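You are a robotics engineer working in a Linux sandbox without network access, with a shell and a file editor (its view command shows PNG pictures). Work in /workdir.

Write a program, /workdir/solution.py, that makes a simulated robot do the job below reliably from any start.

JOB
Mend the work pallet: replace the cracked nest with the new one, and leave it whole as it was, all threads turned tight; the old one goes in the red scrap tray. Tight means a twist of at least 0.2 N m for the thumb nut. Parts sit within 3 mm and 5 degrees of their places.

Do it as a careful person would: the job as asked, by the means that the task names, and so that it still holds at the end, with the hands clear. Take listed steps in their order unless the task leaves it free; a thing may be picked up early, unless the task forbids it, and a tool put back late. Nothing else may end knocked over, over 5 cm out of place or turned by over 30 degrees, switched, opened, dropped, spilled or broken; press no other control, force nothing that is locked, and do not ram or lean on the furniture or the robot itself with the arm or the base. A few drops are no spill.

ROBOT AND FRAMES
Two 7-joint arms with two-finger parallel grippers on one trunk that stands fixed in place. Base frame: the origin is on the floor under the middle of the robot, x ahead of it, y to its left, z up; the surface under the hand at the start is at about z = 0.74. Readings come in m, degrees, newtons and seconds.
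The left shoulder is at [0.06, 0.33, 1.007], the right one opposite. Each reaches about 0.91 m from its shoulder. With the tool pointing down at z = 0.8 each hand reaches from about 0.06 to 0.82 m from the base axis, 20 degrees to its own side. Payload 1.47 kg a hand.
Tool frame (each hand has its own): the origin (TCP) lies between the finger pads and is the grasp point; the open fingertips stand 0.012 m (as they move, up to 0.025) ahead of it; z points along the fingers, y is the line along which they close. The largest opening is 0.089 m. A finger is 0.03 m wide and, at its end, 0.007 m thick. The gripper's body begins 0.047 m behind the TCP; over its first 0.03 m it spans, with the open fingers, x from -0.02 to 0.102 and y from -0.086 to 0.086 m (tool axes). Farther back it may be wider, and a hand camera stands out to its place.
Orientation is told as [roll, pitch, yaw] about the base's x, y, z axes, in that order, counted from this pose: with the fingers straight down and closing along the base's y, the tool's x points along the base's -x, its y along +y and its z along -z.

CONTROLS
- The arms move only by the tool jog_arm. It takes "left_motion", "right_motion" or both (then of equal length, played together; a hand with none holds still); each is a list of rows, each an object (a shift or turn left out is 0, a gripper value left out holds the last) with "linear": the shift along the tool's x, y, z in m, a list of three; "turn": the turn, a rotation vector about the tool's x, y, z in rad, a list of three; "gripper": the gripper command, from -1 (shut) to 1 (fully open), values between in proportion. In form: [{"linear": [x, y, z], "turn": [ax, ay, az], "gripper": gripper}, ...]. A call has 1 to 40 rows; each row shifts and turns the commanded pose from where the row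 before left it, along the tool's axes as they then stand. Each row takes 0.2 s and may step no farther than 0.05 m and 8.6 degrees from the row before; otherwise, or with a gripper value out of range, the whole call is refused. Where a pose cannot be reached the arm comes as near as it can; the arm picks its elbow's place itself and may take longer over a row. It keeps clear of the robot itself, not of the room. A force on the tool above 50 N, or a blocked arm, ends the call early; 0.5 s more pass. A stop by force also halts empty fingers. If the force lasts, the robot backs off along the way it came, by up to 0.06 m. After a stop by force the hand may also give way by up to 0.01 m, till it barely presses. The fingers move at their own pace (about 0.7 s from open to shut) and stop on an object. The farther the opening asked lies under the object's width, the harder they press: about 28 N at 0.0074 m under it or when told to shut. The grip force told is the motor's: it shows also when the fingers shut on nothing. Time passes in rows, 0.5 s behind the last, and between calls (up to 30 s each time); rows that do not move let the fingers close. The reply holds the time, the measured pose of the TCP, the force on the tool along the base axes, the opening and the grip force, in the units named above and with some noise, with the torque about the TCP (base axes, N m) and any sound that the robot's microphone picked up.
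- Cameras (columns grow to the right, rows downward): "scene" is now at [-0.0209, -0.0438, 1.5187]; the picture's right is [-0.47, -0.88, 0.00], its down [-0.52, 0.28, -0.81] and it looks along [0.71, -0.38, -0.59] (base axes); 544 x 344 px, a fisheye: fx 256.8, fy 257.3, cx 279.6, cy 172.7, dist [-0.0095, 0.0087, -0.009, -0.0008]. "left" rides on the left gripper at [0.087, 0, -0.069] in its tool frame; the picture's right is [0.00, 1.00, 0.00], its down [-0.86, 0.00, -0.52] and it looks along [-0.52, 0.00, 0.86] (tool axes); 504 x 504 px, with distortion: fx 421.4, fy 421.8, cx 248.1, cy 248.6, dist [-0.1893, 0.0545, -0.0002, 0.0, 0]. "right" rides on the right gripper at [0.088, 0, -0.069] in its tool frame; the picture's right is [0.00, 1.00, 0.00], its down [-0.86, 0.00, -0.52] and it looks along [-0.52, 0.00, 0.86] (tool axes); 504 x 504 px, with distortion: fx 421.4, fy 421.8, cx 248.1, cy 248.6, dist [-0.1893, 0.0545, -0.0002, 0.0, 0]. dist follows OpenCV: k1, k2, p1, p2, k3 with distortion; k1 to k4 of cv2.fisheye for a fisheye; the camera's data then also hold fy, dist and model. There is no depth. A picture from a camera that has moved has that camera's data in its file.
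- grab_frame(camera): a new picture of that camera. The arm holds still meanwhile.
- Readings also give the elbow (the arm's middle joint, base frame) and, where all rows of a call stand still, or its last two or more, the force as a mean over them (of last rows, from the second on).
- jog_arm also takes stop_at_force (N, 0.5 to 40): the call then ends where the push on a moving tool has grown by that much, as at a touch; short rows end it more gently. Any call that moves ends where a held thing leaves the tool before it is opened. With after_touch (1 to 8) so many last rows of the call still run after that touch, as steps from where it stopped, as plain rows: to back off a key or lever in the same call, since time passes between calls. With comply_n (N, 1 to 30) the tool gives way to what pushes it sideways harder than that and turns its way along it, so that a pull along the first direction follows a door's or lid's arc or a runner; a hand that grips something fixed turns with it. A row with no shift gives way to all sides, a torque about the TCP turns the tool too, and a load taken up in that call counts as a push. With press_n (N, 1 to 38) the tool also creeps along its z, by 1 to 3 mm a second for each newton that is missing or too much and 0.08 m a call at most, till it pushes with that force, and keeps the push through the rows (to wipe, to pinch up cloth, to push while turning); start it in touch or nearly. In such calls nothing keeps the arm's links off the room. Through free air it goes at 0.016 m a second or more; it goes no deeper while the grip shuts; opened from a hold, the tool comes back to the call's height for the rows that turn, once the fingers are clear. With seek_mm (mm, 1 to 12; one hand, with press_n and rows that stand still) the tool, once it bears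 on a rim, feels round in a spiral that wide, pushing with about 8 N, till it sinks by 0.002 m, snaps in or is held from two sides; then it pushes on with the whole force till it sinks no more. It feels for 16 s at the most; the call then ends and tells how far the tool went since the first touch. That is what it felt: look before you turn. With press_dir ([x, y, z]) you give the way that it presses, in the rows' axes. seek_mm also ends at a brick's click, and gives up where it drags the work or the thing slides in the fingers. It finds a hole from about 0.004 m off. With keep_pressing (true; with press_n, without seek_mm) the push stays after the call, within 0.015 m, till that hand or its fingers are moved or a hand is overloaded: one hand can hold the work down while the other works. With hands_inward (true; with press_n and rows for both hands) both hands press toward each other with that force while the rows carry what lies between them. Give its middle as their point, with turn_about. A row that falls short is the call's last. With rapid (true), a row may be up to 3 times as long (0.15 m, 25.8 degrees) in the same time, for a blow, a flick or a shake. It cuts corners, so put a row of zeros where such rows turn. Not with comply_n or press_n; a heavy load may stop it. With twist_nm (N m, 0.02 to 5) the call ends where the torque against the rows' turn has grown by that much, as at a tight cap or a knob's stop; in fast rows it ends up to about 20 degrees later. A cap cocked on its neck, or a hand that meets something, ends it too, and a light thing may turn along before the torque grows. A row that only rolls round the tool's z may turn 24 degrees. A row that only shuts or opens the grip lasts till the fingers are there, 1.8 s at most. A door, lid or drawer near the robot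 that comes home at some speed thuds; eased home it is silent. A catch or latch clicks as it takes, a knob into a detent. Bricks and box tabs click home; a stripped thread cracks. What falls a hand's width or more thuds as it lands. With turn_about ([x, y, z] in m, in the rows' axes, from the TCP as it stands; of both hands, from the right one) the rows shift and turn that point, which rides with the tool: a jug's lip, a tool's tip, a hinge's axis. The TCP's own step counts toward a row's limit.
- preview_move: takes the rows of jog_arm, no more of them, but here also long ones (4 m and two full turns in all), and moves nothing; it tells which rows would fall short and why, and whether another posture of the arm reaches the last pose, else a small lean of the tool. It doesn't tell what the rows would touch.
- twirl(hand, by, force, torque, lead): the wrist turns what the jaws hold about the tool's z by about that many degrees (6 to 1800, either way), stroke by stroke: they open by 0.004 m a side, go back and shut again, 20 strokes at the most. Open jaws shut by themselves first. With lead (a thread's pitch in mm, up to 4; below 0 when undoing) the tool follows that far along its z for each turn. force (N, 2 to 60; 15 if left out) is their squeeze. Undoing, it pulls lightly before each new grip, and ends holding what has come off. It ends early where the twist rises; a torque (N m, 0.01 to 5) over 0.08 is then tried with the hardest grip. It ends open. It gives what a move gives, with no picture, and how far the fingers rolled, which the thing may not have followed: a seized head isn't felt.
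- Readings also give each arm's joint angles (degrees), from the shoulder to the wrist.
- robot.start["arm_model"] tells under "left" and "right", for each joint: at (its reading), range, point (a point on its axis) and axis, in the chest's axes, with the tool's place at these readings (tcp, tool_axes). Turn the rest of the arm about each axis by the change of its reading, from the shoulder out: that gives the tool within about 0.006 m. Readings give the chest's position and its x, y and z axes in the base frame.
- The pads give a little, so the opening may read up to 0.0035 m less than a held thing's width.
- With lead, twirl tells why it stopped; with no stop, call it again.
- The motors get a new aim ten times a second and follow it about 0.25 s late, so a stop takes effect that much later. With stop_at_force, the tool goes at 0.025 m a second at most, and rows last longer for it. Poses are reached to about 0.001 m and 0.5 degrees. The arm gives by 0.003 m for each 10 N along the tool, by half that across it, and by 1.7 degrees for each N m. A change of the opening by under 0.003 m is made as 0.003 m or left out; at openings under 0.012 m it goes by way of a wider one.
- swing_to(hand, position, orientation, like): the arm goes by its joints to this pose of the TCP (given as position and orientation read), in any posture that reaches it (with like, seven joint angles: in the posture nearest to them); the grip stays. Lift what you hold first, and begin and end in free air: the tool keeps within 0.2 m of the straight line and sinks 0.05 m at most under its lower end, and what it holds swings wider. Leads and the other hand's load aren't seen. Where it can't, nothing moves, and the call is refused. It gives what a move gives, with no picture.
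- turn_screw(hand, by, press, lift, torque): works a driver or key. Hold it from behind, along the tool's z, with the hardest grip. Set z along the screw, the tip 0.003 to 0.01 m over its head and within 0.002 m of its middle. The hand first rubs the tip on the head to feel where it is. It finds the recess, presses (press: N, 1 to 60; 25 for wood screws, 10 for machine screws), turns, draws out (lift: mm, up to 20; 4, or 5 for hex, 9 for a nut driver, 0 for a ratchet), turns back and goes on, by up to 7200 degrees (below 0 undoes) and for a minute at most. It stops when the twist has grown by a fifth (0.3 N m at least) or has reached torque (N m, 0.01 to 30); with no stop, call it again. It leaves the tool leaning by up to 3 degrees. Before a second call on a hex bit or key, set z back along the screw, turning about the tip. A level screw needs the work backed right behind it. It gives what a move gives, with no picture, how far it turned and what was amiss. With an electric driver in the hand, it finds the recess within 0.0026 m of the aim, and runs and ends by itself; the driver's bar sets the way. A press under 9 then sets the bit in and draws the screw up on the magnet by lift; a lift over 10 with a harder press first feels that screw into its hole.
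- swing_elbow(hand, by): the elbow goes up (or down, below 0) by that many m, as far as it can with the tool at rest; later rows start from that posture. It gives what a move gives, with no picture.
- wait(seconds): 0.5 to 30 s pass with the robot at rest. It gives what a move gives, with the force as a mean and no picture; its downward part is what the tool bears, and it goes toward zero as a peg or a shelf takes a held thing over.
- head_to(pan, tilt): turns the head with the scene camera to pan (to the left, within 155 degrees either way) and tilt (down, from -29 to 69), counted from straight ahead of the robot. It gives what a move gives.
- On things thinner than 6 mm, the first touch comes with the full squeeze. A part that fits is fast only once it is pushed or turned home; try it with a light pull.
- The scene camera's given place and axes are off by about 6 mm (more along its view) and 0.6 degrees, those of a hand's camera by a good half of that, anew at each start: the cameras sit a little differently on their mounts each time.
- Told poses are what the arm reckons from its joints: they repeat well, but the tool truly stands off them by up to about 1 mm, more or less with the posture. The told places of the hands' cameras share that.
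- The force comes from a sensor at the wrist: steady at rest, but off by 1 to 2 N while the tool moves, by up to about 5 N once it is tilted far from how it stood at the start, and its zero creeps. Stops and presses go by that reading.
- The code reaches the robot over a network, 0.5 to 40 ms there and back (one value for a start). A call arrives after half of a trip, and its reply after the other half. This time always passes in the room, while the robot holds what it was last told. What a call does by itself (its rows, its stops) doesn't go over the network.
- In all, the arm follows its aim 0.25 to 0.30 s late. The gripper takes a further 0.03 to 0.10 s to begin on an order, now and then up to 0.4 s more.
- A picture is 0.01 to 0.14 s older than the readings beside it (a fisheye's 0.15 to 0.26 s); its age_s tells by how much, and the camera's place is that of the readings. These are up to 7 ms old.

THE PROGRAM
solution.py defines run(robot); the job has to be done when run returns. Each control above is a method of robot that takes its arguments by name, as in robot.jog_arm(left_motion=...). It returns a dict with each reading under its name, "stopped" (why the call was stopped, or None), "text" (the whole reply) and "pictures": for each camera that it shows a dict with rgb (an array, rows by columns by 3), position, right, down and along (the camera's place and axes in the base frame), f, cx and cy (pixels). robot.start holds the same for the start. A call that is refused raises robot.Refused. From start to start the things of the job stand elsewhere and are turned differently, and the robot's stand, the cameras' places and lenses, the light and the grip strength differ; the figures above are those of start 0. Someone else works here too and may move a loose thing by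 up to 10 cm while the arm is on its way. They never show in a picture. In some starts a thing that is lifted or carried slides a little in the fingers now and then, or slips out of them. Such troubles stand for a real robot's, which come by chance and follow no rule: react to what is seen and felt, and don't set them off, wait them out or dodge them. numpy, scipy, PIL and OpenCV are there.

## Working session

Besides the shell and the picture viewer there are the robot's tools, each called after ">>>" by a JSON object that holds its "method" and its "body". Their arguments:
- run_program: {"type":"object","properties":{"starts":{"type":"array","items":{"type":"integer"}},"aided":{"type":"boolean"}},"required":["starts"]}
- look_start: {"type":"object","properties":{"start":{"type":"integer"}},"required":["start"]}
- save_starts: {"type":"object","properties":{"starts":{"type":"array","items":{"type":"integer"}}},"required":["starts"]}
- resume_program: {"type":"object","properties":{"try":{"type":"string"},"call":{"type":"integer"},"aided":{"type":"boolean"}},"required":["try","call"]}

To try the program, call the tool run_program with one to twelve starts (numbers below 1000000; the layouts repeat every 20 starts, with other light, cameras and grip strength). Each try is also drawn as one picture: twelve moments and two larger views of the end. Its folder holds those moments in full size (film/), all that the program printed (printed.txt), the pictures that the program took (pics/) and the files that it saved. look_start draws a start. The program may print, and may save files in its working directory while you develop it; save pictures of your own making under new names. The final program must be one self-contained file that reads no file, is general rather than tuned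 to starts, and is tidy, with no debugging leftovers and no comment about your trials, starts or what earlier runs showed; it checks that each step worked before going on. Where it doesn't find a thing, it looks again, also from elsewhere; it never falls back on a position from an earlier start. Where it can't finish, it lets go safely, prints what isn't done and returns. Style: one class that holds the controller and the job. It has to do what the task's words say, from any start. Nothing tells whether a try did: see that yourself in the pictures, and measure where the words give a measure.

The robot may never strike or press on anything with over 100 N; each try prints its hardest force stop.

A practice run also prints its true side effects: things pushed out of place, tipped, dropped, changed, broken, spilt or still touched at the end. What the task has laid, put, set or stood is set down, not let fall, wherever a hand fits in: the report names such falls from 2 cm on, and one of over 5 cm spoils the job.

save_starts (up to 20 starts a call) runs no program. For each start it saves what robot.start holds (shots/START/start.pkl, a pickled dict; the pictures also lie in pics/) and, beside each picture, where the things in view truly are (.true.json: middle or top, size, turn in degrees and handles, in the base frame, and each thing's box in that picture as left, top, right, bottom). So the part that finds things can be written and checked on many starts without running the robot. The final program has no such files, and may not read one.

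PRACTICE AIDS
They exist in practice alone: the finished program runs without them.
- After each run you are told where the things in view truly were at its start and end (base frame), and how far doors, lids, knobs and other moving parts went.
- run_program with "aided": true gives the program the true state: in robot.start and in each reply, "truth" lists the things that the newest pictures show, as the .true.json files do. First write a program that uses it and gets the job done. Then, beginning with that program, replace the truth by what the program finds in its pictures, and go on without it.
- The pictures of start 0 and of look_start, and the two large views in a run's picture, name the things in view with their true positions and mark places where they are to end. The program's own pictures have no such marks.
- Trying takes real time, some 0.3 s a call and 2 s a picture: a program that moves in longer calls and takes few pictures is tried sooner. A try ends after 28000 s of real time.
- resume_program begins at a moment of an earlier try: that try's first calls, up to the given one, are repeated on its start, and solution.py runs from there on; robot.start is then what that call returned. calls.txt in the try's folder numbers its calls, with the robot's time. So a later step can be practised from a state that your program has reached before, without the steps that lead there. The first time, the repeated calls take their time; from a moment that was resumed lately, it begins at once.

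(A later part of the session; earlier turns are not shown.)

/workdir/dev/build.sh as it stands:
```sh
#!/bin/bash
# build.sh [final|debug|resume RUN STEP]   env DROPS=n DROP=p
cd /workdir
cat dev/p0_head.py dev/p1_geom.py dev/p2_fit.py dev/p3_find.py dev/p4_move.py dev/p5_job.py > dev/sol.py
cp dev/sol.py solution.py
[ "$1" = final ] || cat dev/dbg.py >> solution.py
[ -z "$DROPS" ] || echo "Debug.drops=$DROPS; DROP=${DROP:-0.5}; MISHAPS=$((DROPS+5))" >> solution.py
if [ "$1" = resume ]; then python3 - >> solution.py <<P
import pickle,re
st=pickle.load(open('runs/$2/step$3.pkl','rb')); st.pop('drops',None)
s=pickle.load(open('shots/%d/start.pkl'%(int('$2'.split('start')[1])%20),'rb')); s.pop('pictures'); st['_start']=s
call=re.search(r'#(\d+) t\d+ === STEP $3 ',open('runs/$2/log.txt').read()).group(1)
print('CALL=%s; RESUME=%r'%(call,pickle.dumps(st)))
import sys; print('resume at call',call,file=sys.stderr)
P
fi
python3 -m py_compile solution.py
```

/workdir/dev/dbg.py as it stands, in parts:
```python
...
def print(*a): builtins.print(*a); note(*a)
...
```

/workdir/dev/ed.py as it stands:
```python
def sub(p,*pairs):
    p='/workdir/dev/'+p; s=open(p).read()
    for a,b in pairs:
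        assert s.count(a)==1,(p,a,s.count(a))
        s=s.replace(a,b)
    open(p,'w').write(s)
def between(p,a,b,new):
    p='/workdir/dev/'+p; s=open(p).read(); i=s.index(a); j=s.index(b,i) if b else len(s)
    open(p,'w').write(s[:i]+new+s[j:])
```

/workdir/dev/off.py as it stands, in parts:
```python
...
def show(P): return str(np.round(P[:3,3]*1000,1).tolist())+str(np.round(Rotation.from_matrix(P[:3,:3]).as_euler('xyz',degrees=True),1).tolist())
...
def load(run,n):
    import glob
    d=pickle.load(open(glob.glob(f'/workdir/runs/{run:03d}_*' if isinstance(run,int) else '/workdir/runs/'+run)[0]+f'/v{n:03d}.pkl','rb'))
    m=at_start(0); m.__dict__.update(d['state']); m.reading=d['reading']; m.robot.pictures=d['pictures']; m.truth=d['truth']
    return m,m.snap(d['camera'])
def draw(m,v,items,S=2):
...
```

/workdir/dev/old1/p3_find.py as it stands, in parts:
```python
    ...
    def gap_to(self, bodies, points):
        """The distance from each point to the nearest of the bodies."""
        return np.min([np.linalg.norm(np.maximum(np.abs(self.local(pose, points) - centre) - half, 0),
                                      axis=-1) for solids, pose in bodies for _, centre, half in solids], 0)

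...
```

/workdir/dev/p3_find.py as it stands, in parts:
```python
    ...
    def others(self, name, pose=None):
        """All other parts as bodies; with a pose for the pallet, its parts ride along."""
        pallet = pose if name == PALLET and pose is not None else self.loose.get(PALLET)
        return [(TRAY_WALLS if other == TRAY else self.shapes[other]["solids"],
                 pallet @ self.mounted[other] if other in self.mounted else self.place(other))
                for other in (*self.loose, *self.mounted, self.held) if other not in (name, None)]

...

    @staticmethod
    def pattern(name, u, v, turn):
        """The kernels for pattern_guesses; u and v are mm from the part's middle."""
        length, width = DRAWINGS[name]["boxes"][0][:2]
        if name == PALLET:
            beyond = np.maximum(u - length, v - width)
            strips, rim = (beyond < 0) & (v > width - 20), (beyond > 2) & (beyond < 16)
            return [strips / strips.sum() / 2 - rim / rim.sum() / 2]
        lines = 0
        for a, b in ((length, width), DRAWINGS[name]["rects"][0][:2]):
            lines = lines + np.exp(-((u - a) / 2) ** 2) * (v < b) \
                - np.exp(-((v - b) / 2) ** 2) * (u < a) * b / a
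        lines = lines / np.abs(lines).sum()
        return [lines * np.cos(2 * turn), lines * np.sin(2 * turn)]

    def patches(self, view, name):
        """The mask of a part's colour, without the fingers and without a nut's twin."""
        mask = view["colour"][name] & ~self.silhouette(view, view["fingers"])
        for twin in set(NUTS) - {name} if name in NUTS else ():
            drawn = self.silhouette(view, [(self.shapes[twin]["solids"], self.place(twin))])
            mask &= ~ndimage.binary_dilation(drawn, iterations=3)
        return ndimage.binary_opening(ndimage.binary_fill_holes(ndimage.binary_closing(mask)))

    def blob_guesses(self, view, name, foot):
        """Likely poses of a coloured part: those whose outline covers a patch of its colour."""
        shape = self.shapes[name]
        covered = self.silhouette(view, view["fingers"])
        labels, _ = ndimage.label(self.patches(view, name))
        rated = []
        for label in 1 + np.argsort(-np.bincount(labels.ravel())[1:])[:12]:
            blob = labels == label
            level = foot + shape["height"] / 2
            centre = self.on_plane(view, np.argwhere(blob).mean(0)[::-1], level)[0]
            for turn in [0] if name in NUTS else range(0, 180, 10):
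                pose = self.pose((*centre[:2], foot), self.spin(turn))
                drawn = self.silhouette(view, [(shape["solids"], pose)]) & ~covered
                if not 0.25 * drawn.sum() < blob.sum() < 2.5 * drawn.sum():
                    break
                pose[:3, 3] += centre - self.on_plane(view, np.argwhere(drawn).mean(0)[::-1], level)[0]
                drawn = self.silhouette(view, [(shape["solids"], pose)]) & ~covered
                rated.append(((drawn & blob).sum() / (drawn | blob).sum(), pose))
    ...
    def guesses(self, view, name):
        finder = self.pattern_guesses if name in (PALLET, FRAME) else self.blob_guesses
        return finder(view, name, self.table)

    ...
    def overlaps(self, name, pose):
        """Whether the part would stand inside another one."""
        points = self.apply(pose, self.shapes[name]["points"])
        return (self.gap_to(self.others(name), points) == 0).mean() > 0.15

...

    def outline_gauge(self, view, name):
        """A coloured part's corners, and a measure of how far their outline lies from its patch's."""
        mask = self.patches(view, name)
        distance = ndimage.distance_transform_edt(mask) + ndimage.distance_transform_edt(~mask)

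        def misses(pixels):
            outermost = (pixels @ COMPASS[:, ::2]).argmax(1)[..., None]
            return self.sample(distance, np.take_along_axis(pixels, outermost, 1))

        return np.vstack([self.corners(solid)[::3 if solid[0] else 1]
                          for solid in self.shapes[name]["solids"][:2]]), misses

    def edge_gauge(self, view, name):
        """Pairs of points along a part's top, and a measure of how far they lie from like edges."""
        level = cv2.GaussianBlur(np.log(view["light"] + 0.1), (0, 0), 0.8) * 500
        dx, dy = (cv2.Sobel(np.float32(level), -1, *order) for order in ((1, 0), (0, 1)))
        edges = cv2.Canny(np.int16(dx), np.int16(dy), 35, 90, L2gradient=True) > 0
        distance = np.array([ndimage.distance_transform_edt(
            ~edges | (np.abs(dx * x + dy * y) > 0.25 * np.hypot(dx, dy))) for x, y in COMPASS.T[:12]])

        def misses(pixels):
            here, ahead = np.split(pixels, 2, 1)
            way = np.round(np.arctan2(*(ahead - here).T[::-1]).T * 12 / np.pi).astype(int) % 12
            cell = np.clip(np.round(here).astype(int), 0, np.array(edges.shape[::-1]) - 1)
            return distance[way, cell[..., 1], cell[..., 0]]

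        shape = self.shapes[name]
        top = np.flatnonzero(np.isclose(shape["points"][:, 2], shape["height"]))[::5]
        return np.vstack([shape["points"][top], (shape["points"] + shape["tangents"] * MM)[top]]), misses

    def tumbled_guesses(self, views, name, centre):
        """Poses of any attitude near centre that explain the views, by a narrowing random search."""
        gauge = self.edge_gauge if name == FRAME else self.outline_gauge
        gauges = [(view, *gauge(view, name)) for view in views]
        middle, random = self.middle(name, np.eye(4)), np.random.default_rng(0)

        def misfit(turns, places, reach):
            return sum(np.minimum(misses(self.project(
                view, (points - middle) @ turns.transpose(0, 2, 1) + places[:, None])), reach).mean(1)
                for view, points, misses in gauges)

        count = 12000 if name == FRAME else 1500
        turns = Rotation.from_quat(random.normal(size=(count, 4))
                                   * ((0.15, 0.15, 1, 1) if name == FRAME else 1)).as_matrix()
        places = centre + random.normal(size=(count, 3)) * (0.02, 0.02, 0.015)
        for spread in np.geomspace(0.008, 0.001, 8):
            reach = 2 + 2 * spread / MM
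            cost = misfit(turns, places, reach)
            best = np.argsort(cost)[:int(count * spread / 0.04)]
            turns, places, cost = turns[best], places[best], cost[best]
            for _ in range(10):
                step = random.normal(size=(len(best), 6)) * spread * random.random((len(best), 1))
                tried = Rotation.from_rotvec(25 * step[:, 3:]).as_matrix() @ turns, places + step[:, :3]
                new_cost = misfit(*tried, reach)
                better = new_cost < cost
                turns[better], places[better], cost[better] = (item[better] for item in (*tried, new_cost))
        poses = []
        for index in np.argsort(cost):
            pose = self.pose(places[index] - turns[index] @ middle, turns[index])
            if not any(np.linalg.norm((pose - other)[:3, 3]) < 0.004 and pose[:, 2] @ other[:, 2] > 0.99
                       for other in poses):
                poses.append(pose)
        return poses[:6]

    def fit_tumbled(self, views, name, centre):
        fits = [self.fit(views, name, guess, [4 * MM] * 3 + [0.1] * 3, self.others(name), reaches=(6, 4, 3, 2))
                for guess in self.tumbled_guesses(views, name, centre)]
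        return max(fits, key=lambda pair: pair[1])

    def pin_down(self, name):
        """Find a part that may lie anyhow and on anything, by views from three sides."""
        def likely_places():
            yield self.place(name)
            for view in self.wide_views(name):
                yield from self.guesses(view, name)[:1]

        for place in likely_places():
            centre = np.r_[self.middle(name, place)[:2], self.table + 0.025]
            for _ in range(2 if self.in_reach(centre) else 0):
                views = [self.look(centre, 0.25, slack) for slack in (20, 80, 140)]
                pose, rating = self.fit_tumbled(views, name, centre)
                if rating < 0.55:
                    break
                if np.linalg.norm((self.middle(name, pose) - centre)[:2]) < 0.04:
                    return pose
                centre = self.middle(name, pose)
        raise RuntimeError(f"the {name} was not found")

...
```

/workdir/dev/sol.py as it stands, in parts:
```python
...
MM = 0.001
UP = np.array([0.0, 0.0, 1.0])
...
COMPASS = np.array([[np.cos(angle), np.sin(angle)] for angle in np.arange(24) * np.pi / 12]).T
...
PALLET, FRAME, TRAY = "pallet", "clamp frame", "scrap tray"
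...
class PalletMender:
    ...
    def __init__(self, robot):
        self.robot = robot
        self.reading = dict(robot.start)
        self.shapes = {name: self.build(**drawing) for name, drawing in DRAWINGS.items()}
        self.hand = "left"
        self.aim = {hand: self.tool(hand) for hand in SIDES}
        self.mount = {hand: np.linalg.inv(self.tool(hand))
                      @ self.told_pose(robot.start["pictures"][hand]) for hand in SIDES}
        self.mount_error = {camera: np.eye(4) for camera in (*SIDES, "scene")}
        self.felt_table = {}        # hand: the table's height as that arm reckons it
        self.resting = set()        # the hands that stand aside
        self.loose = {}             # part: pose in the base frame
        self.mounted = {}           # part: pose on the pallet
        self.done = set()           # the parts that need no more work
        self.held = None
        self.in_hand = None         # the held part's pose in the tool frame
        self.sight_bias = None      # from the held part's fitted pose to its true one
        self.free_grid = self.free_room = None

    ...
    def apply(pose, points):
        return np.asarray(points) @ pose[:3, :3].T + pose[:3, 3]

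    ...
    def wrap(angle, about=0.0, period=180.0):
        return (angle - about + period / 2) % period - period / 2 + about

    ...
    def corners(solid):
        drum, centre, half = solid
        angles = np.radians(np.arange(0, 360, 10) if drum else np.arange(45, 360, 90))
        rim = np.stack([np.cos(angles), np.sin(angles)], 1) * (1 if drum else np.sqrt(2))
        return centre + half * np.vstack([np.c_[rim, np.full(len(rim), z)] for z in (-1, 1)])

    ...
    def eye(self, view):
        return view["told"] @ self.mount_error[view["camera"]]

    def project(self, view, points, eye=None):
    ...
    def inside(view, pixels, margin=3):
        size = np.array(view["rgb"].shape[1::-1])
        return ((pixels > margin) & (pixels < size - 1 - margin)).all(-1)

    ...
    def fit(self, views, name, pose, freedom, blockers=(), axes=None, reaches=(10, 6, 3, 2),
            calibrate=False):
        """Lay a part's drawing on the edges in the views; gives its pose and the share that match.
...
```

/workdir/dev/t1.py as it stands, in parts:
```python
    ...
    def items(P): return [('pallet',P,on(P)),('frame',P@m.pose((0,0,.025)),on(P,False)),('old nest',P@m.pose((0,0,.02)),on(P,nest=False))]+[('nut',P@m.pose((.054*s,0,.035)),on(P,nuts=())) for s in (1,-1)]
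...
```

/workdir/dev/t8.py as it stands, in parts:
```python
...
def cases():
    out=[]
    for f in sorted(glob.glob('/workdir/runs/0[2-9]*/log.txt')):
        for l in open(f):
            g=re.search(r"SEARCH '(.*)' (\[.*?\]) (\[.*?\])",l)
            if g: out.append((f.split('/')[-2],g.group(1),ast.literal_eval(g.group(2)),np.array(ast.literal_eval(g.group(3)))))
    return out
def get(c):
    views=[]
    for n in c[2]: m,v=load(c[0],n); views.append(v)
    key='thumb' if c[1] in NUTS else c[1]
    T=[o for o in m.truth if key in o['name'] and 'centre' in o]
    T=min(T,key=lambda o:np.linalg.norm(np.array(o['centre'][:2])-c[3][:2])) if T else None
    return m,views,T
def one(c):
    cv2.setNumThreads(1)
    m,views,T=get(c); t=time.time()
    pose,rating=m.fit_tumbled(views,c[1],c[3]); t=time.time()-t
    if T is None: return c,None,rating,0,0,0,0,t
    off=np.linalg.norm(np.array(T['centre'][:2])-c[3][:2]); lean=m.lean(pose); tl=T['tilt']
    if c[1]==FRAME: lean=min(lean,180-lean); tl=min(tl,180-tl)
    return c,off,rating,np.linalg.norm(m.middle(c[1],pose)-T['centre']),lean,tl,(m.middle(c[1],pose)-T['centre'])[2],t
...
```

View /tmp/a.png

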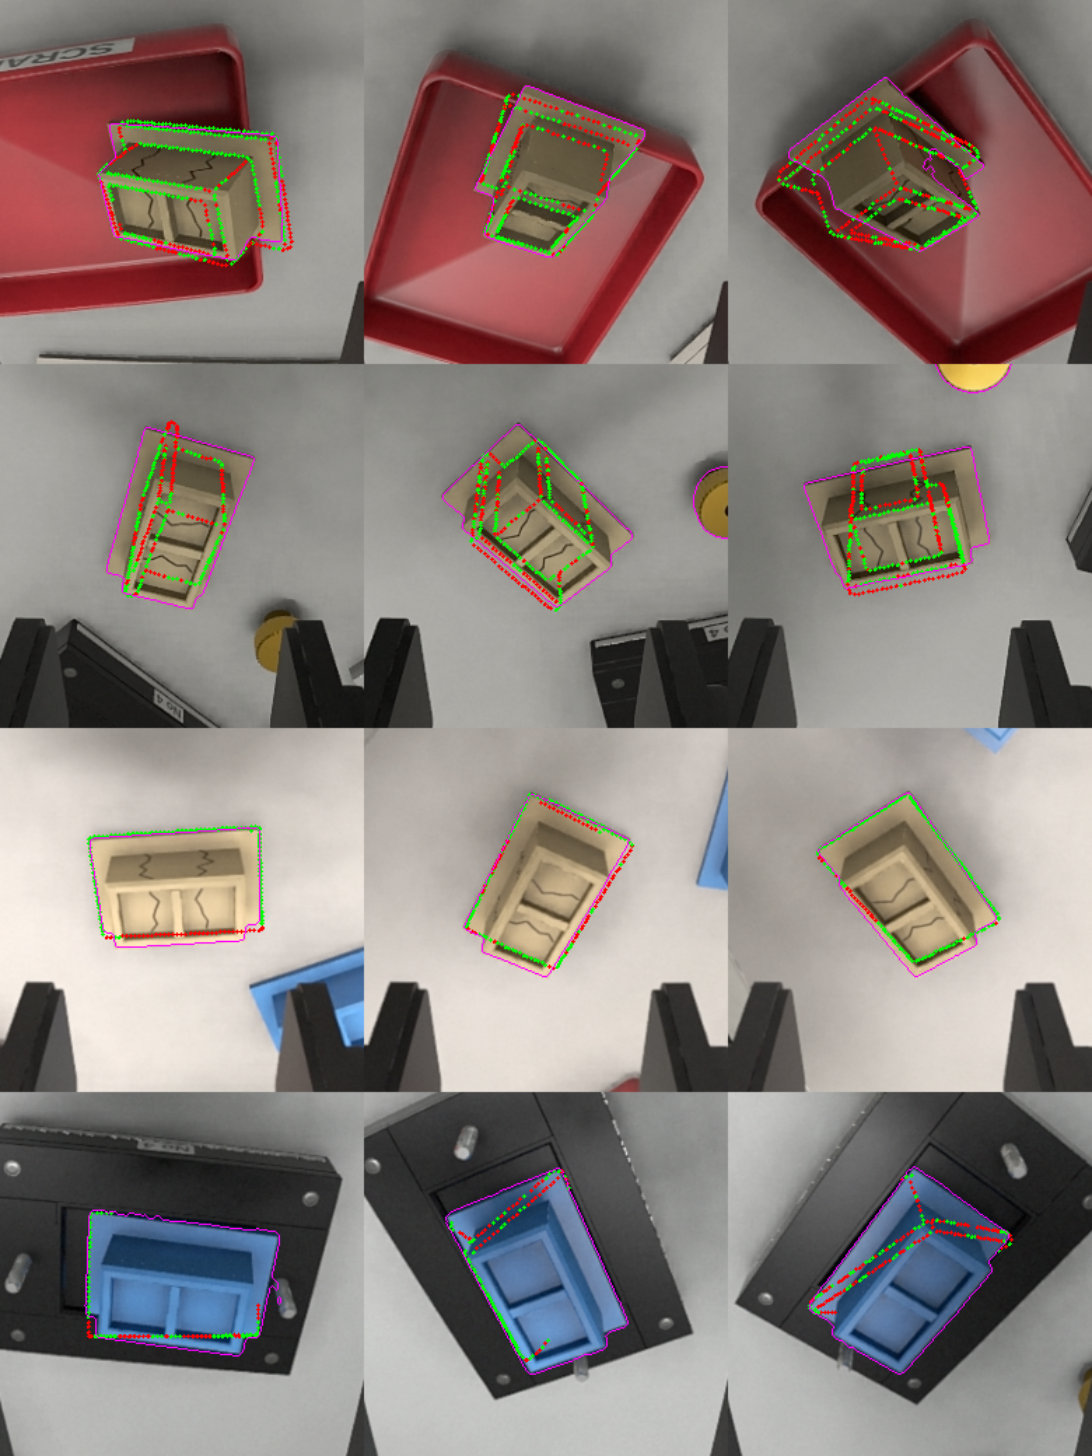

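```bash
cd /workdir/dev; cp -r p*.py old1/ 2>/dev/null; mkdir -p old2; cp p*.py old2/; cat > /tmp/e.py <<'E'
import sys; sys.path.insert(0,'/workdir/dev')
from ed import *
between('p3_find.py','    def outline_gauge','    def edge_gauge','''    def outline_gauge(self, view, name, centre):
        """A coloured part's corners, and a measure of how their extents differ from its patch's."""
        labels, count = ndimage.label(self.patches(view, name))
        blobs = [np.argwhere(labels == label + 1)[:, ::-1] for label in range(count)]
        blob = max(blobs, default=np.zeros((1, 2)), key=lambda pixels: len(pixels) * np.exp(
            -np.linalg.norm(pixels.mean(0) - self.project(view, centre)) / 80))
        extents = (blob @ COMPASS).max(0)

        def misses(pixels):
            return np.abs((pixels @ COMPASS).max(1) - extents)

        return np.vstack([self.corners(solid)[::3 if solid[0] else 1]
                          for solid in self.shapes[name]["solids"][:2]]), misses

''')
sub('p3_find.py',('def edge_gauge(self, view, name):','def edge_gauge(self, view, name, centre):'),('*gauge(view, name))','*gauge(view, name, centre))'))
E
python3 /tmp/e.py; ./build.sh debug; export OMP_NUM_THREADS=1; time python3 t8.py n
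```

```text
3 020_start20 cracked nest 276 off 5 r 0.52 e 2.9 lean 35/26 
5 020_start20 cracked nest 296 off 11 r 0.61 e 16.8 lean 147/26 
28 020_start23 cracked nest 251 off 4 r 0.83 e 22.4 lean 175/0 
29 020_start23 cracked nest 281 off 11 r 0.69 e 16.1 lean 162/0 
30 020_start23 cracked nest 305 off 2 r 0.76 e 1.8 lean 11/0 
45 020_start24 second thumb nut 164 off 70 r 0.77 e 11.1 lean 1/180 
53 020_start24 cracked nest 322 off 2 r 0.57 e 0.9 lean 9/0 
56 020_start24 cracked nest 366 off 0 r 0.71 e 1.4 lean 11/0 
64 020_start25 new nest 252 off 13 r 0.66 e 1.2 lean 25/21 
74 020_start25 new nest 488 off 14 r 0.74 e 21.6 lean 173/4 
84 020_start28 cracked nest 205 off 26 r 0.67 e 22.6 lean 178/0 
86 020_start28 cracked nest 251 off 23 r 0.90 e 1.3 lean 4/0 
91 020_start35 first thumb nut 128 off 61 r 0.58 e 3.1 lean 83/64 
99 020_start36 first thumb nut 140 off 84 r 0.72 e 5.0 lean 128/180 
108 020_start38 first thumb nut 374 off 16 r 0.56 e 5.1 lean 38/65 
111 020_start39 second thumb nut 164 off 71 r 0.60 e 5.4 lean 22/65 
 nut 44 rating pct [0.81 0.85 0.89] dz [-0.2  0.6  2.1] lean err 0.9 t 1.6
nest 49 rating pct [0.73 0.94 0.98] dz [-0.5  0.8  2.1] lean err 0.4 t 1.5
114
real	0m35.658s
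user	1m9.464s
sys	0m0.924s
```

```bash
cd /workdir/dev; cat > /tmp/e.py <<'E'
import sys; sys.path.insert(0,'/workdir/dev')
from ed import *
between('p3_find.py','    def tumbled_guesses','    def pin_down','''    def tumbled_guesses(self, views, name, centre):
        """For each way up, the pose near centre that best explains the views, by differential evolution."""
        gauge = self.edge_gauge if name == FRAME else self.outline_gauge
        gauges = [(view, *gauge(view, name, centre)) for view in views]
        middle, random = self.middle(name, np.eye(4)), np.random.default_rng(0)

        def turns(genes):
            return (Rotation.from_rotvec(genes[:, 3:] * UP)
                    * Rotation.from_rotvec(genes[:, 3:] * (1 - UP))).as_matrix()

        def misfit(genes, reach):
            rotations = turns(genes).transpose(0, 2, 1)
            return sum(np.minimum(misses(self.project(
                view, (points - middle) @ rotations + genes[:, None, :3])), reach).mean(1)
                for view, points, misses in gauges)

        poses = []
        for tipped in [(0, 0)] * 6 if name == FRAME else [(0, 0), (0, 0), (85, 0), (0, 85), (180, 0)]:
            genes = np.r_[centre, np.radians(tipped), 0] \\
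                + random.normal(size=(3000, 6)) * (0.02, 0.02, 0.015, 0.3, 0.3, 2)
            for size, reach in ((150, 20), (80, 12), (40, 8), (30, 4)):
                genes = genes[np.argsort(misfit(genes, reach))[:size]]
                genes[:, 5] = self.wrap(genes[:, 5], genes[0, 5], np.pi * (1 + (85 in tipped)))
                cost = misfit(genes, reach)
                for _ in range(20):
                    good, one, other = (genes[random.choice(np.argsort(cost)[:among], size)]
                                        for among in (size // 5, size, size))
                    tried = genes + (good - genes + one - other) * random.uniform(0.2, 0.9, (size, 1))
                    new_cost = misfit(tried, reach)
                    genes, cost = np.where((new_cost < cost)[:, None], tried, genes), np.minimum(cost, new_cost)
            rotation = turns(genes)[cost.argmin()]
            poses.append(self.pose(genes[cost.argmin(), :3] - rotation @ middle, rotation))
        return poses

    def fit_tumbled(self, views, name, centre):
        best = (None, 0.0)
        for pose in self.tumbled_guesses(views, name, centre):
            for reaches in ((8, 6, 4), (4, 3, 2)):
                pose, rating = self.fit(views, name, pose, [4 * MM] * 3 + [0.1] * 3, self.others(name),
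                                        reaches=reaches)
            if rating > best[1] and not self.overlaps(name, pose):
                best = pose, rating
        return best

''')
sub('p3_find.py',('''        """Whether the part would stand inside another one."""
        points = self.apply(pose, self.shapes[name]["points"])
        return (self.gap_to(self.others(name), points) == 0).mean() > 0.15''','''        """Whether the part would stand inside the table or another part."""
        points = self.apply(pose, self.shapes[name]["points"]) + 0.007 * UP
        return points[:, 2].min() < self.table or (self.gap_to(self.others(name), points) == 0).mean() > 0.1'''))
sub('t8.py',("if T is None: return","if pose is None: pose=np.eye(4)\n    if T is None: return"))
E
python3 /tmp/e.py; ./build.sh debug; export OMP_NUM_THREADS=1; time python3 t8.py
```

```text
22 020_start21 first thumb nut 168 off 35 r 0.87 e 1.9 lean 176/180 
61 020_start24 cracked nest 314 off 21 r 0.00 e 882.1 lean 0/0 
92 020_start27 second thumb nut 509 off 6 r 0.51 e 1.5 lean 40/62 
98 020_start28 clamp frame 313 off 35 r 0.00 e 858.5 lean 0/28 
107 020_start35 first thumb nut 95 off 102 r 0.95 e 209.9 lean 65/0 
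121 020_start36 first thumb nut 140 off 84 r 0.89 e 0.9 lean 175/180 
135 020_start39 second thumb nut 164 off 71 r 0.57 e 12.3 lean 155/65 
 nut 45 rating pct [0.81 0.84 0.89] dz [-0.1  0.7  2.1] lean err 1.0 t 4.1
rame 26 rating pct [0.79 0.83 0.91] dz [-0.6  0.6  1.3] lean err 0.2 t 7.0
nest 59 rating pct [0.86 0.94 0.98] dz [-0.5  0.8  2.2] lean err 0.4 t 3.1
143
real	1m36.395s
user	3m7.040s
sys	0m2.561s
```

```bash
cd /workdir/dev; cat > v8.py <<'E'
from t8 import *
C=[c for c in cases() if sys.argv[1] in c[1]]
rows=[]
for i in map(int,sys.argv[2:]):
    c=C[i]; m,views,T=get(c); ims=[]; fits=[]
    for g in m.tumbled_guesses(views,c[1],c[3]):
        p=g
        for reaches in ((8,6,4),(4,3,2)): p,r=m.fit(views,c[1],p,[4*MM]*3+[.1]*3,m.others(c[1]),reaches=reaches)
        print('   ',show(g),show(p),round(r,2),m.overlaps(c[1],p)); fits.append((r,p))
    r,pose=max(fits,key=lambda x:x[0])
    for v in views:
        im=draw(m,v,[(c[1],pose)],1)
        if c[1]!=FRAME:
            mk=m.patches(v,c[1]); im[mk&~ndimage.binary_erosion(mk)]=(255,0,255)
        ims.append(im[40:440,40:460])
    rows.append(np.hstack(ims)); print(i,r,show(pose),T and (T['centre'],T['tilt']))
im=np.vstack(rows); cv2.imwrite('/tmp/a.png',cv2.resize(im,None,fx=.8,fy=.8,interpolation=cv2.INTER_AREA))
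E
OMP_NUM_THREADS=1 python3 v8.py '' 61 92 98 107
```

```text
    [476.7, 41.0, 742.9][-7.2, 15.5, 35.9] [477.6, 41.3, 738.1][0.0, 9.1, 41.6] 0.59 True
    [476.6, 40.9, 743.2][8.0, -15.3, -144.1] [477.7, 40.3, 738.8][4.5, -10.0, -140.4] 0.56 True
    [480.3, 36.2, 746.5][99.5, 27.6, -160.7] [478.9, 37.4, 747.6][99.4, 29.0, -166.9] 0.58 True
    [478.2, 40.8, 741.5][19.5, -12.0, -142.1] [478.8, 39.8, 737.9][15.4, -9.4, -144.0] 0.53 True
    [477.1, 42.6, 755.6][178.7, 0.6, 38.2] [479.8, 42.3, 748.5][-175.6, -2.1, 40.8] 0.7 True
61 0.6985723147954293 [479.8, 42.3, 748.5][-175.6, -2.1, 40.8] ([0.479, 0.043, 0.755], 0)
    [355.6, 41.2, 740.6][41.3, 7.9, -111.5] [354.8, 42.8, 741.3][38.7, 11.3, -109.1] 0.5 False
    [355.6, 41.2, 740.6][-40.5, 12.0, 91.0] [354.7, 42.5, 741.4][-39.4, 8.5, 93.6] 0.5 False
    [355.6, 41.2, 740.6][40.6, -12.0, -89.0] [354.8, 42.6, 741.5][39.7, -8.3, -86.1] 0.51 False
    [355.8, 41.2, 741.0][16.5, 40.6, -168.0] [354.7, 42.6, 741.3][10.9, 38.4, -169.1] 0.5 False
    [334.6, 46.7, 766.7][-143.8, 1.6, -110.5] [334.6, 46.7, 769.3][-148.1, 1.1, -110.7] 0.48 False
92 0.5097336848903152 [354.8, 42.6, 741.5][39.7, -8.3, -86.1] ([0.347, 0.043, 0.752], 62)
    [329.4, 144.8, 752.2][-6.1, 9.1, 84.3] [330.7, 146.2, 745.2][3.1, 8.0, 82.9] 0.48 True
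    [327.5, 117.8, 757.6][-1.1, -0.7, 80.6] [326.7, 117.6, 757.2][2.2, -0.2, 80.8] 0.55 True
    [327.6, 117.3, 756.4][-2.1, -1.3, 80.8] [326.7, 117.6, 757.2][2.2, -0.2, 80.8] 0.54 True
    [329.4, 144.8, 751.6][-5.8, 9.5, 84.3] [330.8, 146.2, 745.1][3.0, 8.0, 82.8] 0.45 True
    [327.0, 118.0, 756.8][1.7, 0.0, 80.7] [326.7, 117.6, 757.2][2.2, -0.2, 80.8] 0.54 True
    [327.7, 117.3, 757.8][-1.6, -0.5, 81.1] [327.5, 117.6, 757.0][-0.4, -0.1, 79.9] 0.6 True
98 0.601746590120491 [327.5, 117.6, 757.0][-0.4, -0.1, 79.9] ([0.328, 0.183, 0.777], 28)
    [295.7, 141.6, 743.4][52.5, -20.1, -32.9] [296.0, 141.3, 747.9][62.9, -23.2, -38.1] 0.95 False
    [295.7, 141.6, 743.5][-55.1, -4.3, 129.2] [296.0, 141.3, 747.9][-65.1, -4.0, 128.7] 0.94 False
    [295.5, 141.5, 743.9][49.8, 26.9, -68.7] [296.0, 141.3, 747.9][61.2, 29.5, -64.5] 0.95 False
    [295.1, 141.8, 743.6][-54.1, -6.0, 130.4] [296.0, 141.3, 747.9][-65.1, -4.7, 128.4] 0.94 False
    [281.8, 122.1, 765.4][-138.5, 8.5, -27.5] [280.2, 124.2, 764.4][-140.6, 4.7, -30.7] 0.49 False
107 0.9492488101593949 [296.0, 141.3, 747.9][62.9, -23.2, -38.1] ([0.469, 0.034, 0.787], 0)
```

View /tmp/a.png

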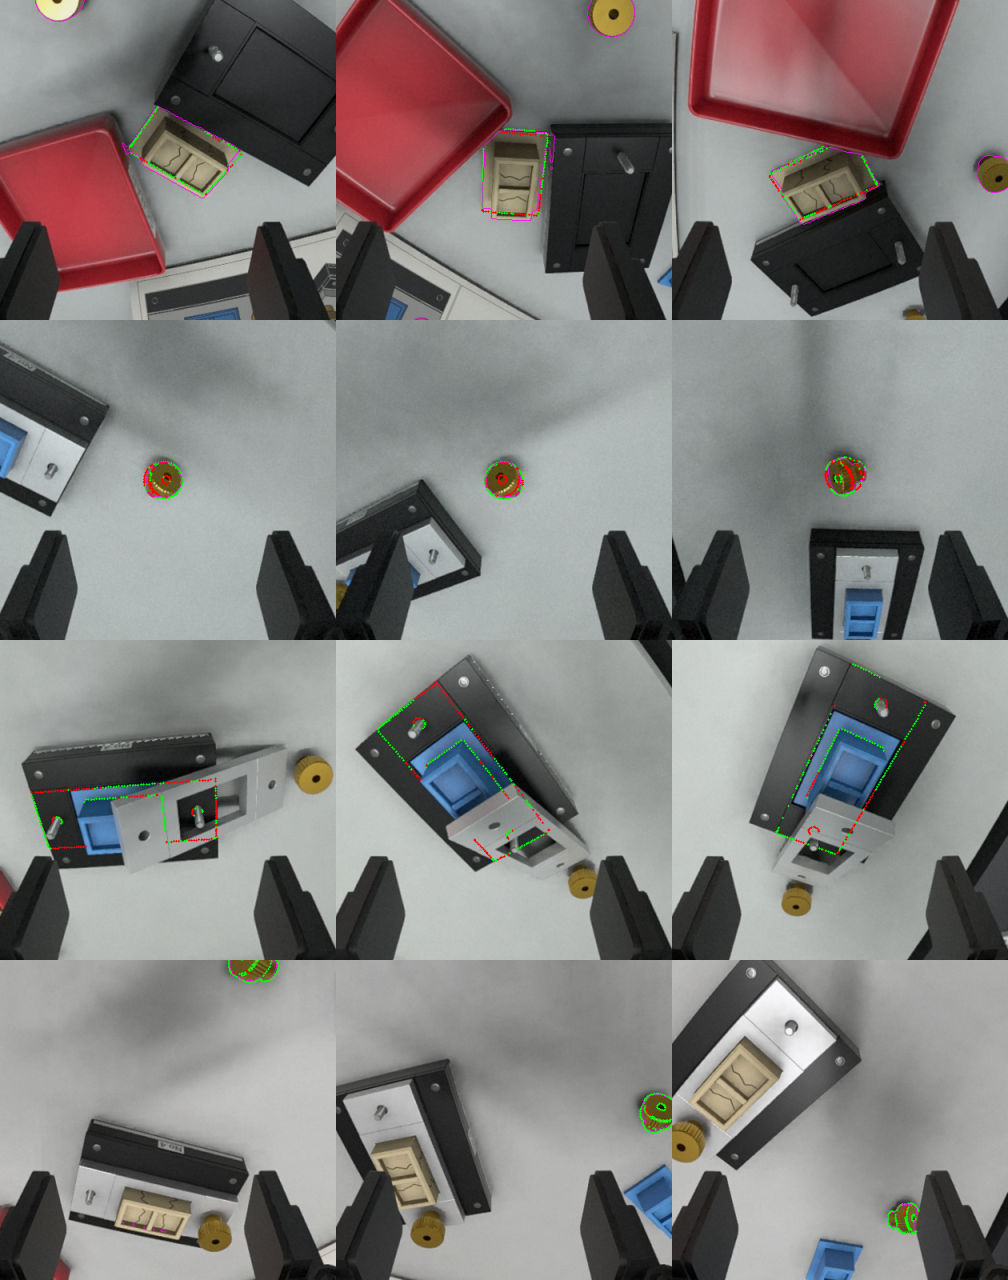

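```bash
cd /workdir/dev; cat > /tmp/e.py <<'E'
import sys; sys.path.insert(0,'/workdir/dev')
from ed import *
between('p3_find.py','    def tumbled_guesses','    def pin_down','''    @staticmethod
    def evolve(misfit, mean, spread):
        """The values near mean with the least misfit, by differential evolution."""
        random = np.random.default_rng(0)
        genes = mean + spread * random.normal(size=(2000, len(mean)))
        for size, reach in ((100, 20), (60, 12), (30, 6)):
            genes = genes[np.argsort(misfit(genes, reach))[:size]]
            cost = misfit(genes, reach)
            for _ in range(20):
                good, one, other = (genes[random.choice(np.argsort(cost)[:among], size)]
                                    for among in (size // 5, size, size))
                tried = genes + (good - genes + one - other) * random.uniform(0.2, 0.9, (size, 1))
                gain = np.maximum(cost - misfit(tried, reach), 0)
                genes, cost = np.where(gain[:, None] > 0, tried, genes), cost - gain
        return genes[cost.argmin()]

    def tumbled_guesses(self, views, name, centre):
        """For each rough attitude, the pose near centre that best explains the views."""
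        gauges = [(view, *(self.edge_gauge(view, name) if name == FRAME
                           else self.outline_gauge(view, name, centre))) for view in views]
        middle = self.middle(name, np.eye(4))

        def turns(genes):
            return (Rotation.from_euler("zyx", genes[..., 3:], degrees=True) * rough).as_matrix()

        def misfit(genes, reach):
            rotations = turns(genes).transpose(0, 2, 1)
            return sum(np.minimum(misses(self.project(
                view, (points - middle) @ rotations + genes[:, None, :3])), reach).mean(1)
                for view, points, misses in gauges)

        for angles in [(0, 0, yaw) for yaw in range(0, 180, 20)] if name == FRAME else WAYS_UP:
            rough = Rotation.from_euler("xyz", angles, degrees=True)
            best = self.evolve(misfit, np.r_[centre, 0, 0, 0],
                               np.array([0.025, 0.025, 0.015, 8 if name == FRAME else 110, 17, 17]))
            yield self.pose(best[:3] - turns(best) @ middle, turns(best))

    def fit_tumbled(self, views, name, centre):
        best = (None, 0.0)
        for pose in (*self.guesses(views[0], name)[:2], *self.tumbled_guesses(views, name, centre)):
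            for reaches in ((8, 6, 4), (4, 3, 2)):
                pose, rating = self.fit(views, name, pose, [4 * MM] * 3 + [0.1] * 3, self.others(name),
                                        reaches=reaches)
            if rating > best[1] and not self.overlaps(name, pose):
                best = pose, rating
        return best

''')
sub('p3_find.py',('def edge_gauge(self, view, name, centre):','def edge_gauge(self, view, name):'))
sub('p0_head.py',('\nPITCH =','WAYS_UP = [(0, 0, 0), (0, 0, 90), (80, 0, 0), (0, 80, 0), (180, 0, 0)]\n\nPITCH ='))
E
python3 /tmp/e.py; ./build.sh debug; export OMP_NUM_THREADS=1; time python3 t8.py
```

```text
21 020_start21 first thumb nut 147 off 2 r 0.88 e 343.7 lean 47/180 
22 020_start21 first thumb nut 168 off 35 r 0.93 e 302.3 lean 44/180 
56 020_start24 second thumb nut 188 off 1 r 0.95 e 310.0 lean 52/180 
91 020_start27 second thumb nut 497 off 292 r 0.52 e 290.9 lean 30/0 
92 020_start27 second thumb nut 509 off 6 r 0.71 e 1.4 lean 57/62 
98 020_start28 clamp frame 313 off 35 r 0.00 e 858.5 lean 0/28 
107 020_start35 first thumb nut 95 off 102 r 0.95 e 209.9 lean 65/0 
121 020_start36 first thumb nut 140 off 84 r 0.89 e 1.0 lean 175/180 
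135 020_start39 second thumb nut 164 off 71 r 0.60 e 1.1 lean 54/65 
 nut 43 rating pct [0.8  0.84 0.89] dz [-0.1  0.6  2.1] lean err 0.9 t 3.5
rame 27 rating pct [0.79 0.83 0.91] dz [-0.6  0.6  1.3] lean err 0.2 t 8.9
nest 60 rating pct [0.86 0.94 0.98] dz [-0.5  0.8  2.2] lean err 0.4 t 3.3
143
real	1m41.003s
user	3m17.923s
sys	0m1.863s
```

```bash
cd /workdir/dev; cat > /tmp/e.py <<'E'
import sys; sys.path.insert(0,'/workdir/dev')
from ed import *
sub('p3_find.py',('''            rotations = turns(genes).transpose(0, 2, 1)
            return sum(np.minimum(misses(self.project(
                view, (points - middle) @ rotations + genes[:, None, :3])), reach).mean(1)
                for view, points, misses in gauges)
''','''            rotations, places = turns(genes).transpose(0, 2, 1), genes[:, None, :3]
            sunk = self.gap_to(others, probes @ rotations + places + 0.003 * UP) == 0
            return 3 * reach * sunk.mean(1) + sum(
                np.minimum(misses(self.project(view, (points - middle) @ rotations + places)), reach).mean(1)
                for view, points, misses in gauges)
'''),('''        middle = self.middle(name, np.eye(4))
''','''        middle, others = self.middle(name, np.eye(4)), self.others(name)
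        probes = self.shapes[name]["points"][::20] - middle
'''),('''            if rating > best[1] and not self.overlaps(name, pose):
''','''            in_all = all(self.inside(view, self.project(view, self.middle(name, pose))) for view in views)
            if rating > best[1] and in_all and not self.overlaps(name, pose):
'''))
E
python3 /tmp/e.py; ./build.sh debug; export OMP_NUM_THREADS=1; time python3 t8.py
```

```text
91 020_start27 second thumb nut 497 off 292 r 0.52 e 290.9 lean 30/0 
92 020_start27 second thumb nut 509 off 6 r 0.71 e 1.4 lean 57/62 
107 020_start35 first thumb nut 95 off 102 r 0.95 e 209.9 lean 65/0 
121 020_start36 first thumb nut 140 off 84 r 0.89 e 1.0 lean 175/180 
135 020_start39 second thumb nut 164 off 71 r 0.60 e 1.1 lean 54/65 
 nut 46 rating pct [0.8  0.84 0.89] dz [-0.1  0.6  2.1] lean err 1.1 t 5.1
rame 29 rating pct [0.79 0.84 0.92] dz [-0.6  0.6  1.3] lean err 0.2 t 13.3
nest 60 rating pct [0.87 0.94 0.98] dz [-0.5  0.8  2.2] lean err 0.4 t 5.7
143
real	2m28.000s
user	4m48.810s
sys	0m2.181s
```

```bash
cd /workdir/dev; ls ../runs | tr '\n' ' '; cat > f1.py <<'E'
from off import *
import glob
seen={}
for f in sorted(glob.glob('/workdir/runs/*/step1.pkl')):
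    seen[int(f.split('start')[1].split('/')[0])%20]=f
ims=[]
for k,f in sorted(seen.items()):
    st=pickle.load(open(f,'rb')); g=st['free_grid']; r=st['free_room']
    d=pickle.load(open(sorted(glob.glob(f.replace('step1.pkl','v*.pkl')))[0],'rb'))
    im=np.zeros(r.shape+(3,),np.uint8); im[r>0]=(90,90,90)
    def px(p): return (int((p[0]-g[0,0,0])/0.004),int((p[1]-g[0,0,1])/0.004))
    for o in d['truth']:
        if 'centre' not in o: continue
        c=o['centre']; s=o.get('size'); 
        if any(w in o['name'] for w in('leaflet','new nest','tray','number')):
            a=np.radians(o['yaw']); R=np.array([[np.cos(a),-np.sin(a)],[np.sin(a),np.cos(a)]])
            pts=[px(np.array(c[:2])+R@(np.array(s[:2])*q/2)) for q in((1,1),(1,-1),(-1,-1),(-1,1))]
            cv2.polylines(im,[np.array(pts)],True,(0,0,255) if 'leaf' in o['name'] else (0,255,0))
            if 'leaf' in o['name']: print(k,c,s,o['yaw'],end=' | ')
    im=np.ascontiguousarray(im.transpose(1,0,2)[::-1,::-1]); cv2.putText(im,str(k),(3,15),0,.5,(255,255,255)); ims.append(np.pad(im[:190],((1,1),(1,1),(0,0)),constant_values=255))
while len(ims)%5: ims.append(ims[0]*0)
cv2.imwrite('/tmp/a.png',np.vstack([np.hstack(ims[i:i+5]) for i in range(0,len(ims),5)]))
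E
python3 f1.py
```

```text
002_start13 003_start13 004_start13 005_start13 006_start13 007_start13 008_start13 009_start13 010_start13 011_start13 012_start13 013_start13 014_start13 015_start0 015_start1 015_start2 015_start3 016_start1 016_start10 016_start11 016_start12 016_start14 016_start19 016_start4 016_start5 016_start6 016_start7 016_start8 016_start9 017_start12 017_start15 017_start16 017_start17 017_start18 017_start19 017_start26 017_start7 018_start16 019_start16 020_start20 020_start21 020_start22 020_start23 020_start24 020_start25 020_start27 020_start28 020_start35 020_start36 020_start38 020_start39 
```

View /tmp/a.png

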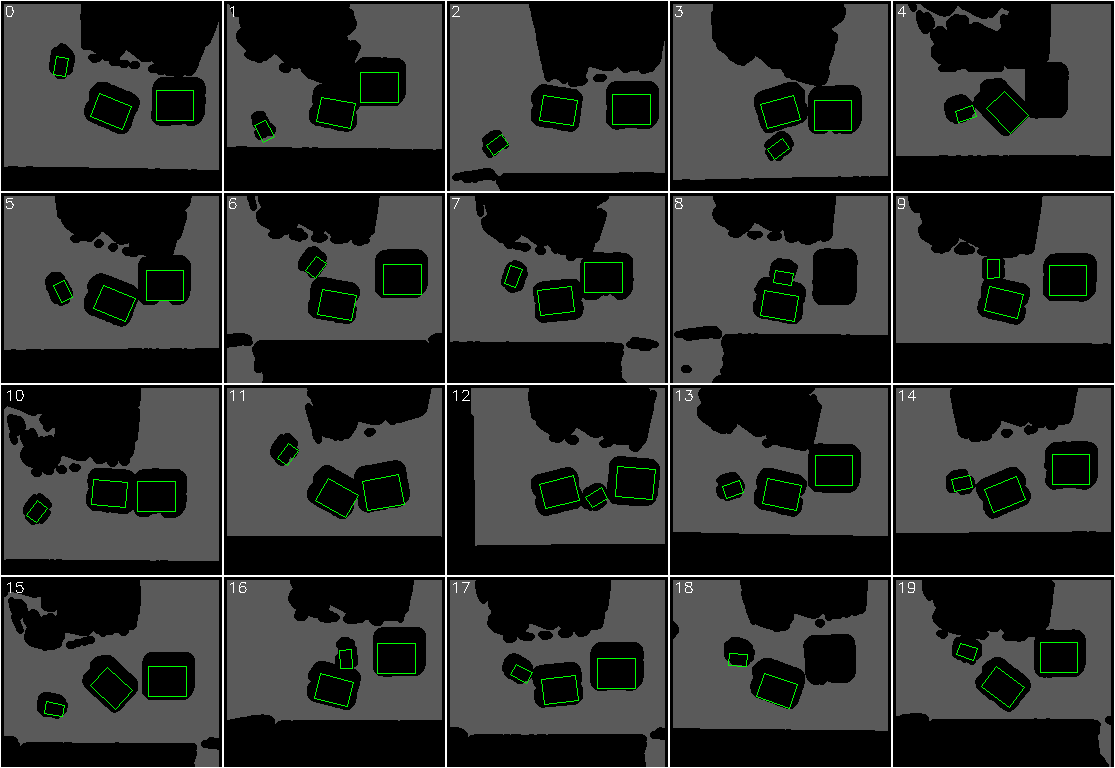

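```bash
cd /workdir/dev; python3 - <<'E'
import pickle,json,glob
L=pickle.load(open('layouts.pkl','rb')); print(type(L)); 
x=L[1]; print(str(x)[:1500])
d=pickle.load(open(sorted(glob.glob('/workdir/runs/020_start21/v*.pkl'))[0],'rb'))
for o in d['truth']: print(str(o)[:200])
import cv2
ims=[]
for r in ('020_start21','020_start24','020_start22','020_start35'):
    d=pickle.load(open(sorted(glob.glob(f'/workdir/runs/{r}/v*.pkl'))[0],'rb')); ims.append(d['pictures']['scene']['rgb'][...,::-1])
import numpy as np
cv2.imwrite('/tmp/a.png',np.vstack([np.hstack(ims[:2]),np.hstack(ims[2:])]))
E
```

```text
<class 'dict'>
{'number four pallet': {'name': 'number four pallet', 'centre': [0.407, -0.056, 0.763], 'size': [0.138, 0.1, 0.047], 'yaw': -101.0, 'tilt': 0, 'foot_top_z': [0.74, 0.787], 'box': [-16, 84, 138, 215]}, 'new nest': {'name': 'new nest', 'centre': [0.334, 0.229, 0.755], 'size': [0.074, 0.048, 0.031], 'yaw': 27.0, 'tilt': 0, 'foot_top_z': [0.74, 0.771], 'box': [319, 18, 398, 118]}, 'clamp frame': {'name': 'clamp frame', 'centre': [0.407, -0.056, 0.77], 'size': [0.136, 0.052, 0.01], 'yaw': -101.0, 'tilt': 0, 'foot_top_z': [0.765, 0.775], 'box': [-17, 114, 129, 199]}, 'thumb nut': {'name': 'thumb nut', 'centre': [0.397, -0.109, 0.787], 'size': [0.028, 0.028, 0.024], 'yaw': -101.0, 'tilt': 0, 'foot_top_z': [0.775, 0.799], 'box': [-25, 142, 10, 176]}, 'cracked nest': {'name': 'cracked nest', 'centre': [0.407, -0.056, 0.775], 'size': [0.074, 0.048, 0.031], 'yaw': -101.0, 'tilt': 0, 'foot_top_z': [0.76, 0.791], 'box': [17, 137, 85, 187]}, 'red scrap tray': {'name': 'red scrap tray', 'centre': [0.51, -0.23, 0.755], 'size': [0.15, 0.12, 0.03], 'yaw': -90.0, 'tilt': 0, 'foot_top_z': [0.74, 0.77], 'box': [-26, 191, 19, 294]}, 'pallet leaflet': {'name': 'pallet leaflet', 'centre':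 [0.656, 0.091, 0.873], 'size': [0.42, 0.193, 0.265], 'yaw': -110.0, 'tilt': 0, 'foot_top_z': [0.74, 1.005], 'box': [-23, 226, 406, 518]}}
{'name': 'number four pallet', 'centre': [0.407, -0.056, 0.763], 'size': [0.138, 0.1, 0.047], 'yaw': -101.0, 'tilt': 0, 'foot_top_z': [0.74, 0.787]}
{'name': 'new nest', 'centre': [0.334, 0.229, 0.755], 'size': [0.074, 0.048, 0.031], 'yaw': 27.0, 'tilt': 0, 'foot_top_z': [0.74, 0.771]}
{'name': 'clamp frame', 'centre': [0.407, -0.056, 0.77], 'size': [0.136, 0.052, 0.01], 'yaw': -101.0, 'tilt': 0, 'foot_top_z': [0.765, 0.775]}
{'name': 'thumb nut', 'centre': [0.417, -0.003, 0.787], 'size': [0.028, 0.028, 0.024], 'yaw': -101.0, 'tilt': 0, 'foot_top_z': [0.775, 0.799]}
{'name': 'thumb nut', 'centre': [0.397, -0.109, 0.787], 'size': [0.028, 0.028, 0.024], 'yaw': -101.0, 'tilt': 0, 'foot_top_z': [0.775, 0.799]}
{'name': 'cracked nest', 'centre': [0.407, -0.056, 0.775], 'size': [0.074, 0.048, 0.031], 'yaw': -101.0, 'tilt': 0, 'foot_top_z': [0.76, 0.791]}
{'name': 'red scrap tray', 'top': [0.51, -0.23, 0.744], 'size': [0.142, 0.112], 'yaw': -90.0}
{'name': 'red scrap tray', 'centre': [0.51, -0.23, 0.755], 'size': [0.15, 0.12, 0.03], 'yaw': -90.0, 'tilt': 0, 'foot_top_z': [0.74, 0.77]}
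```

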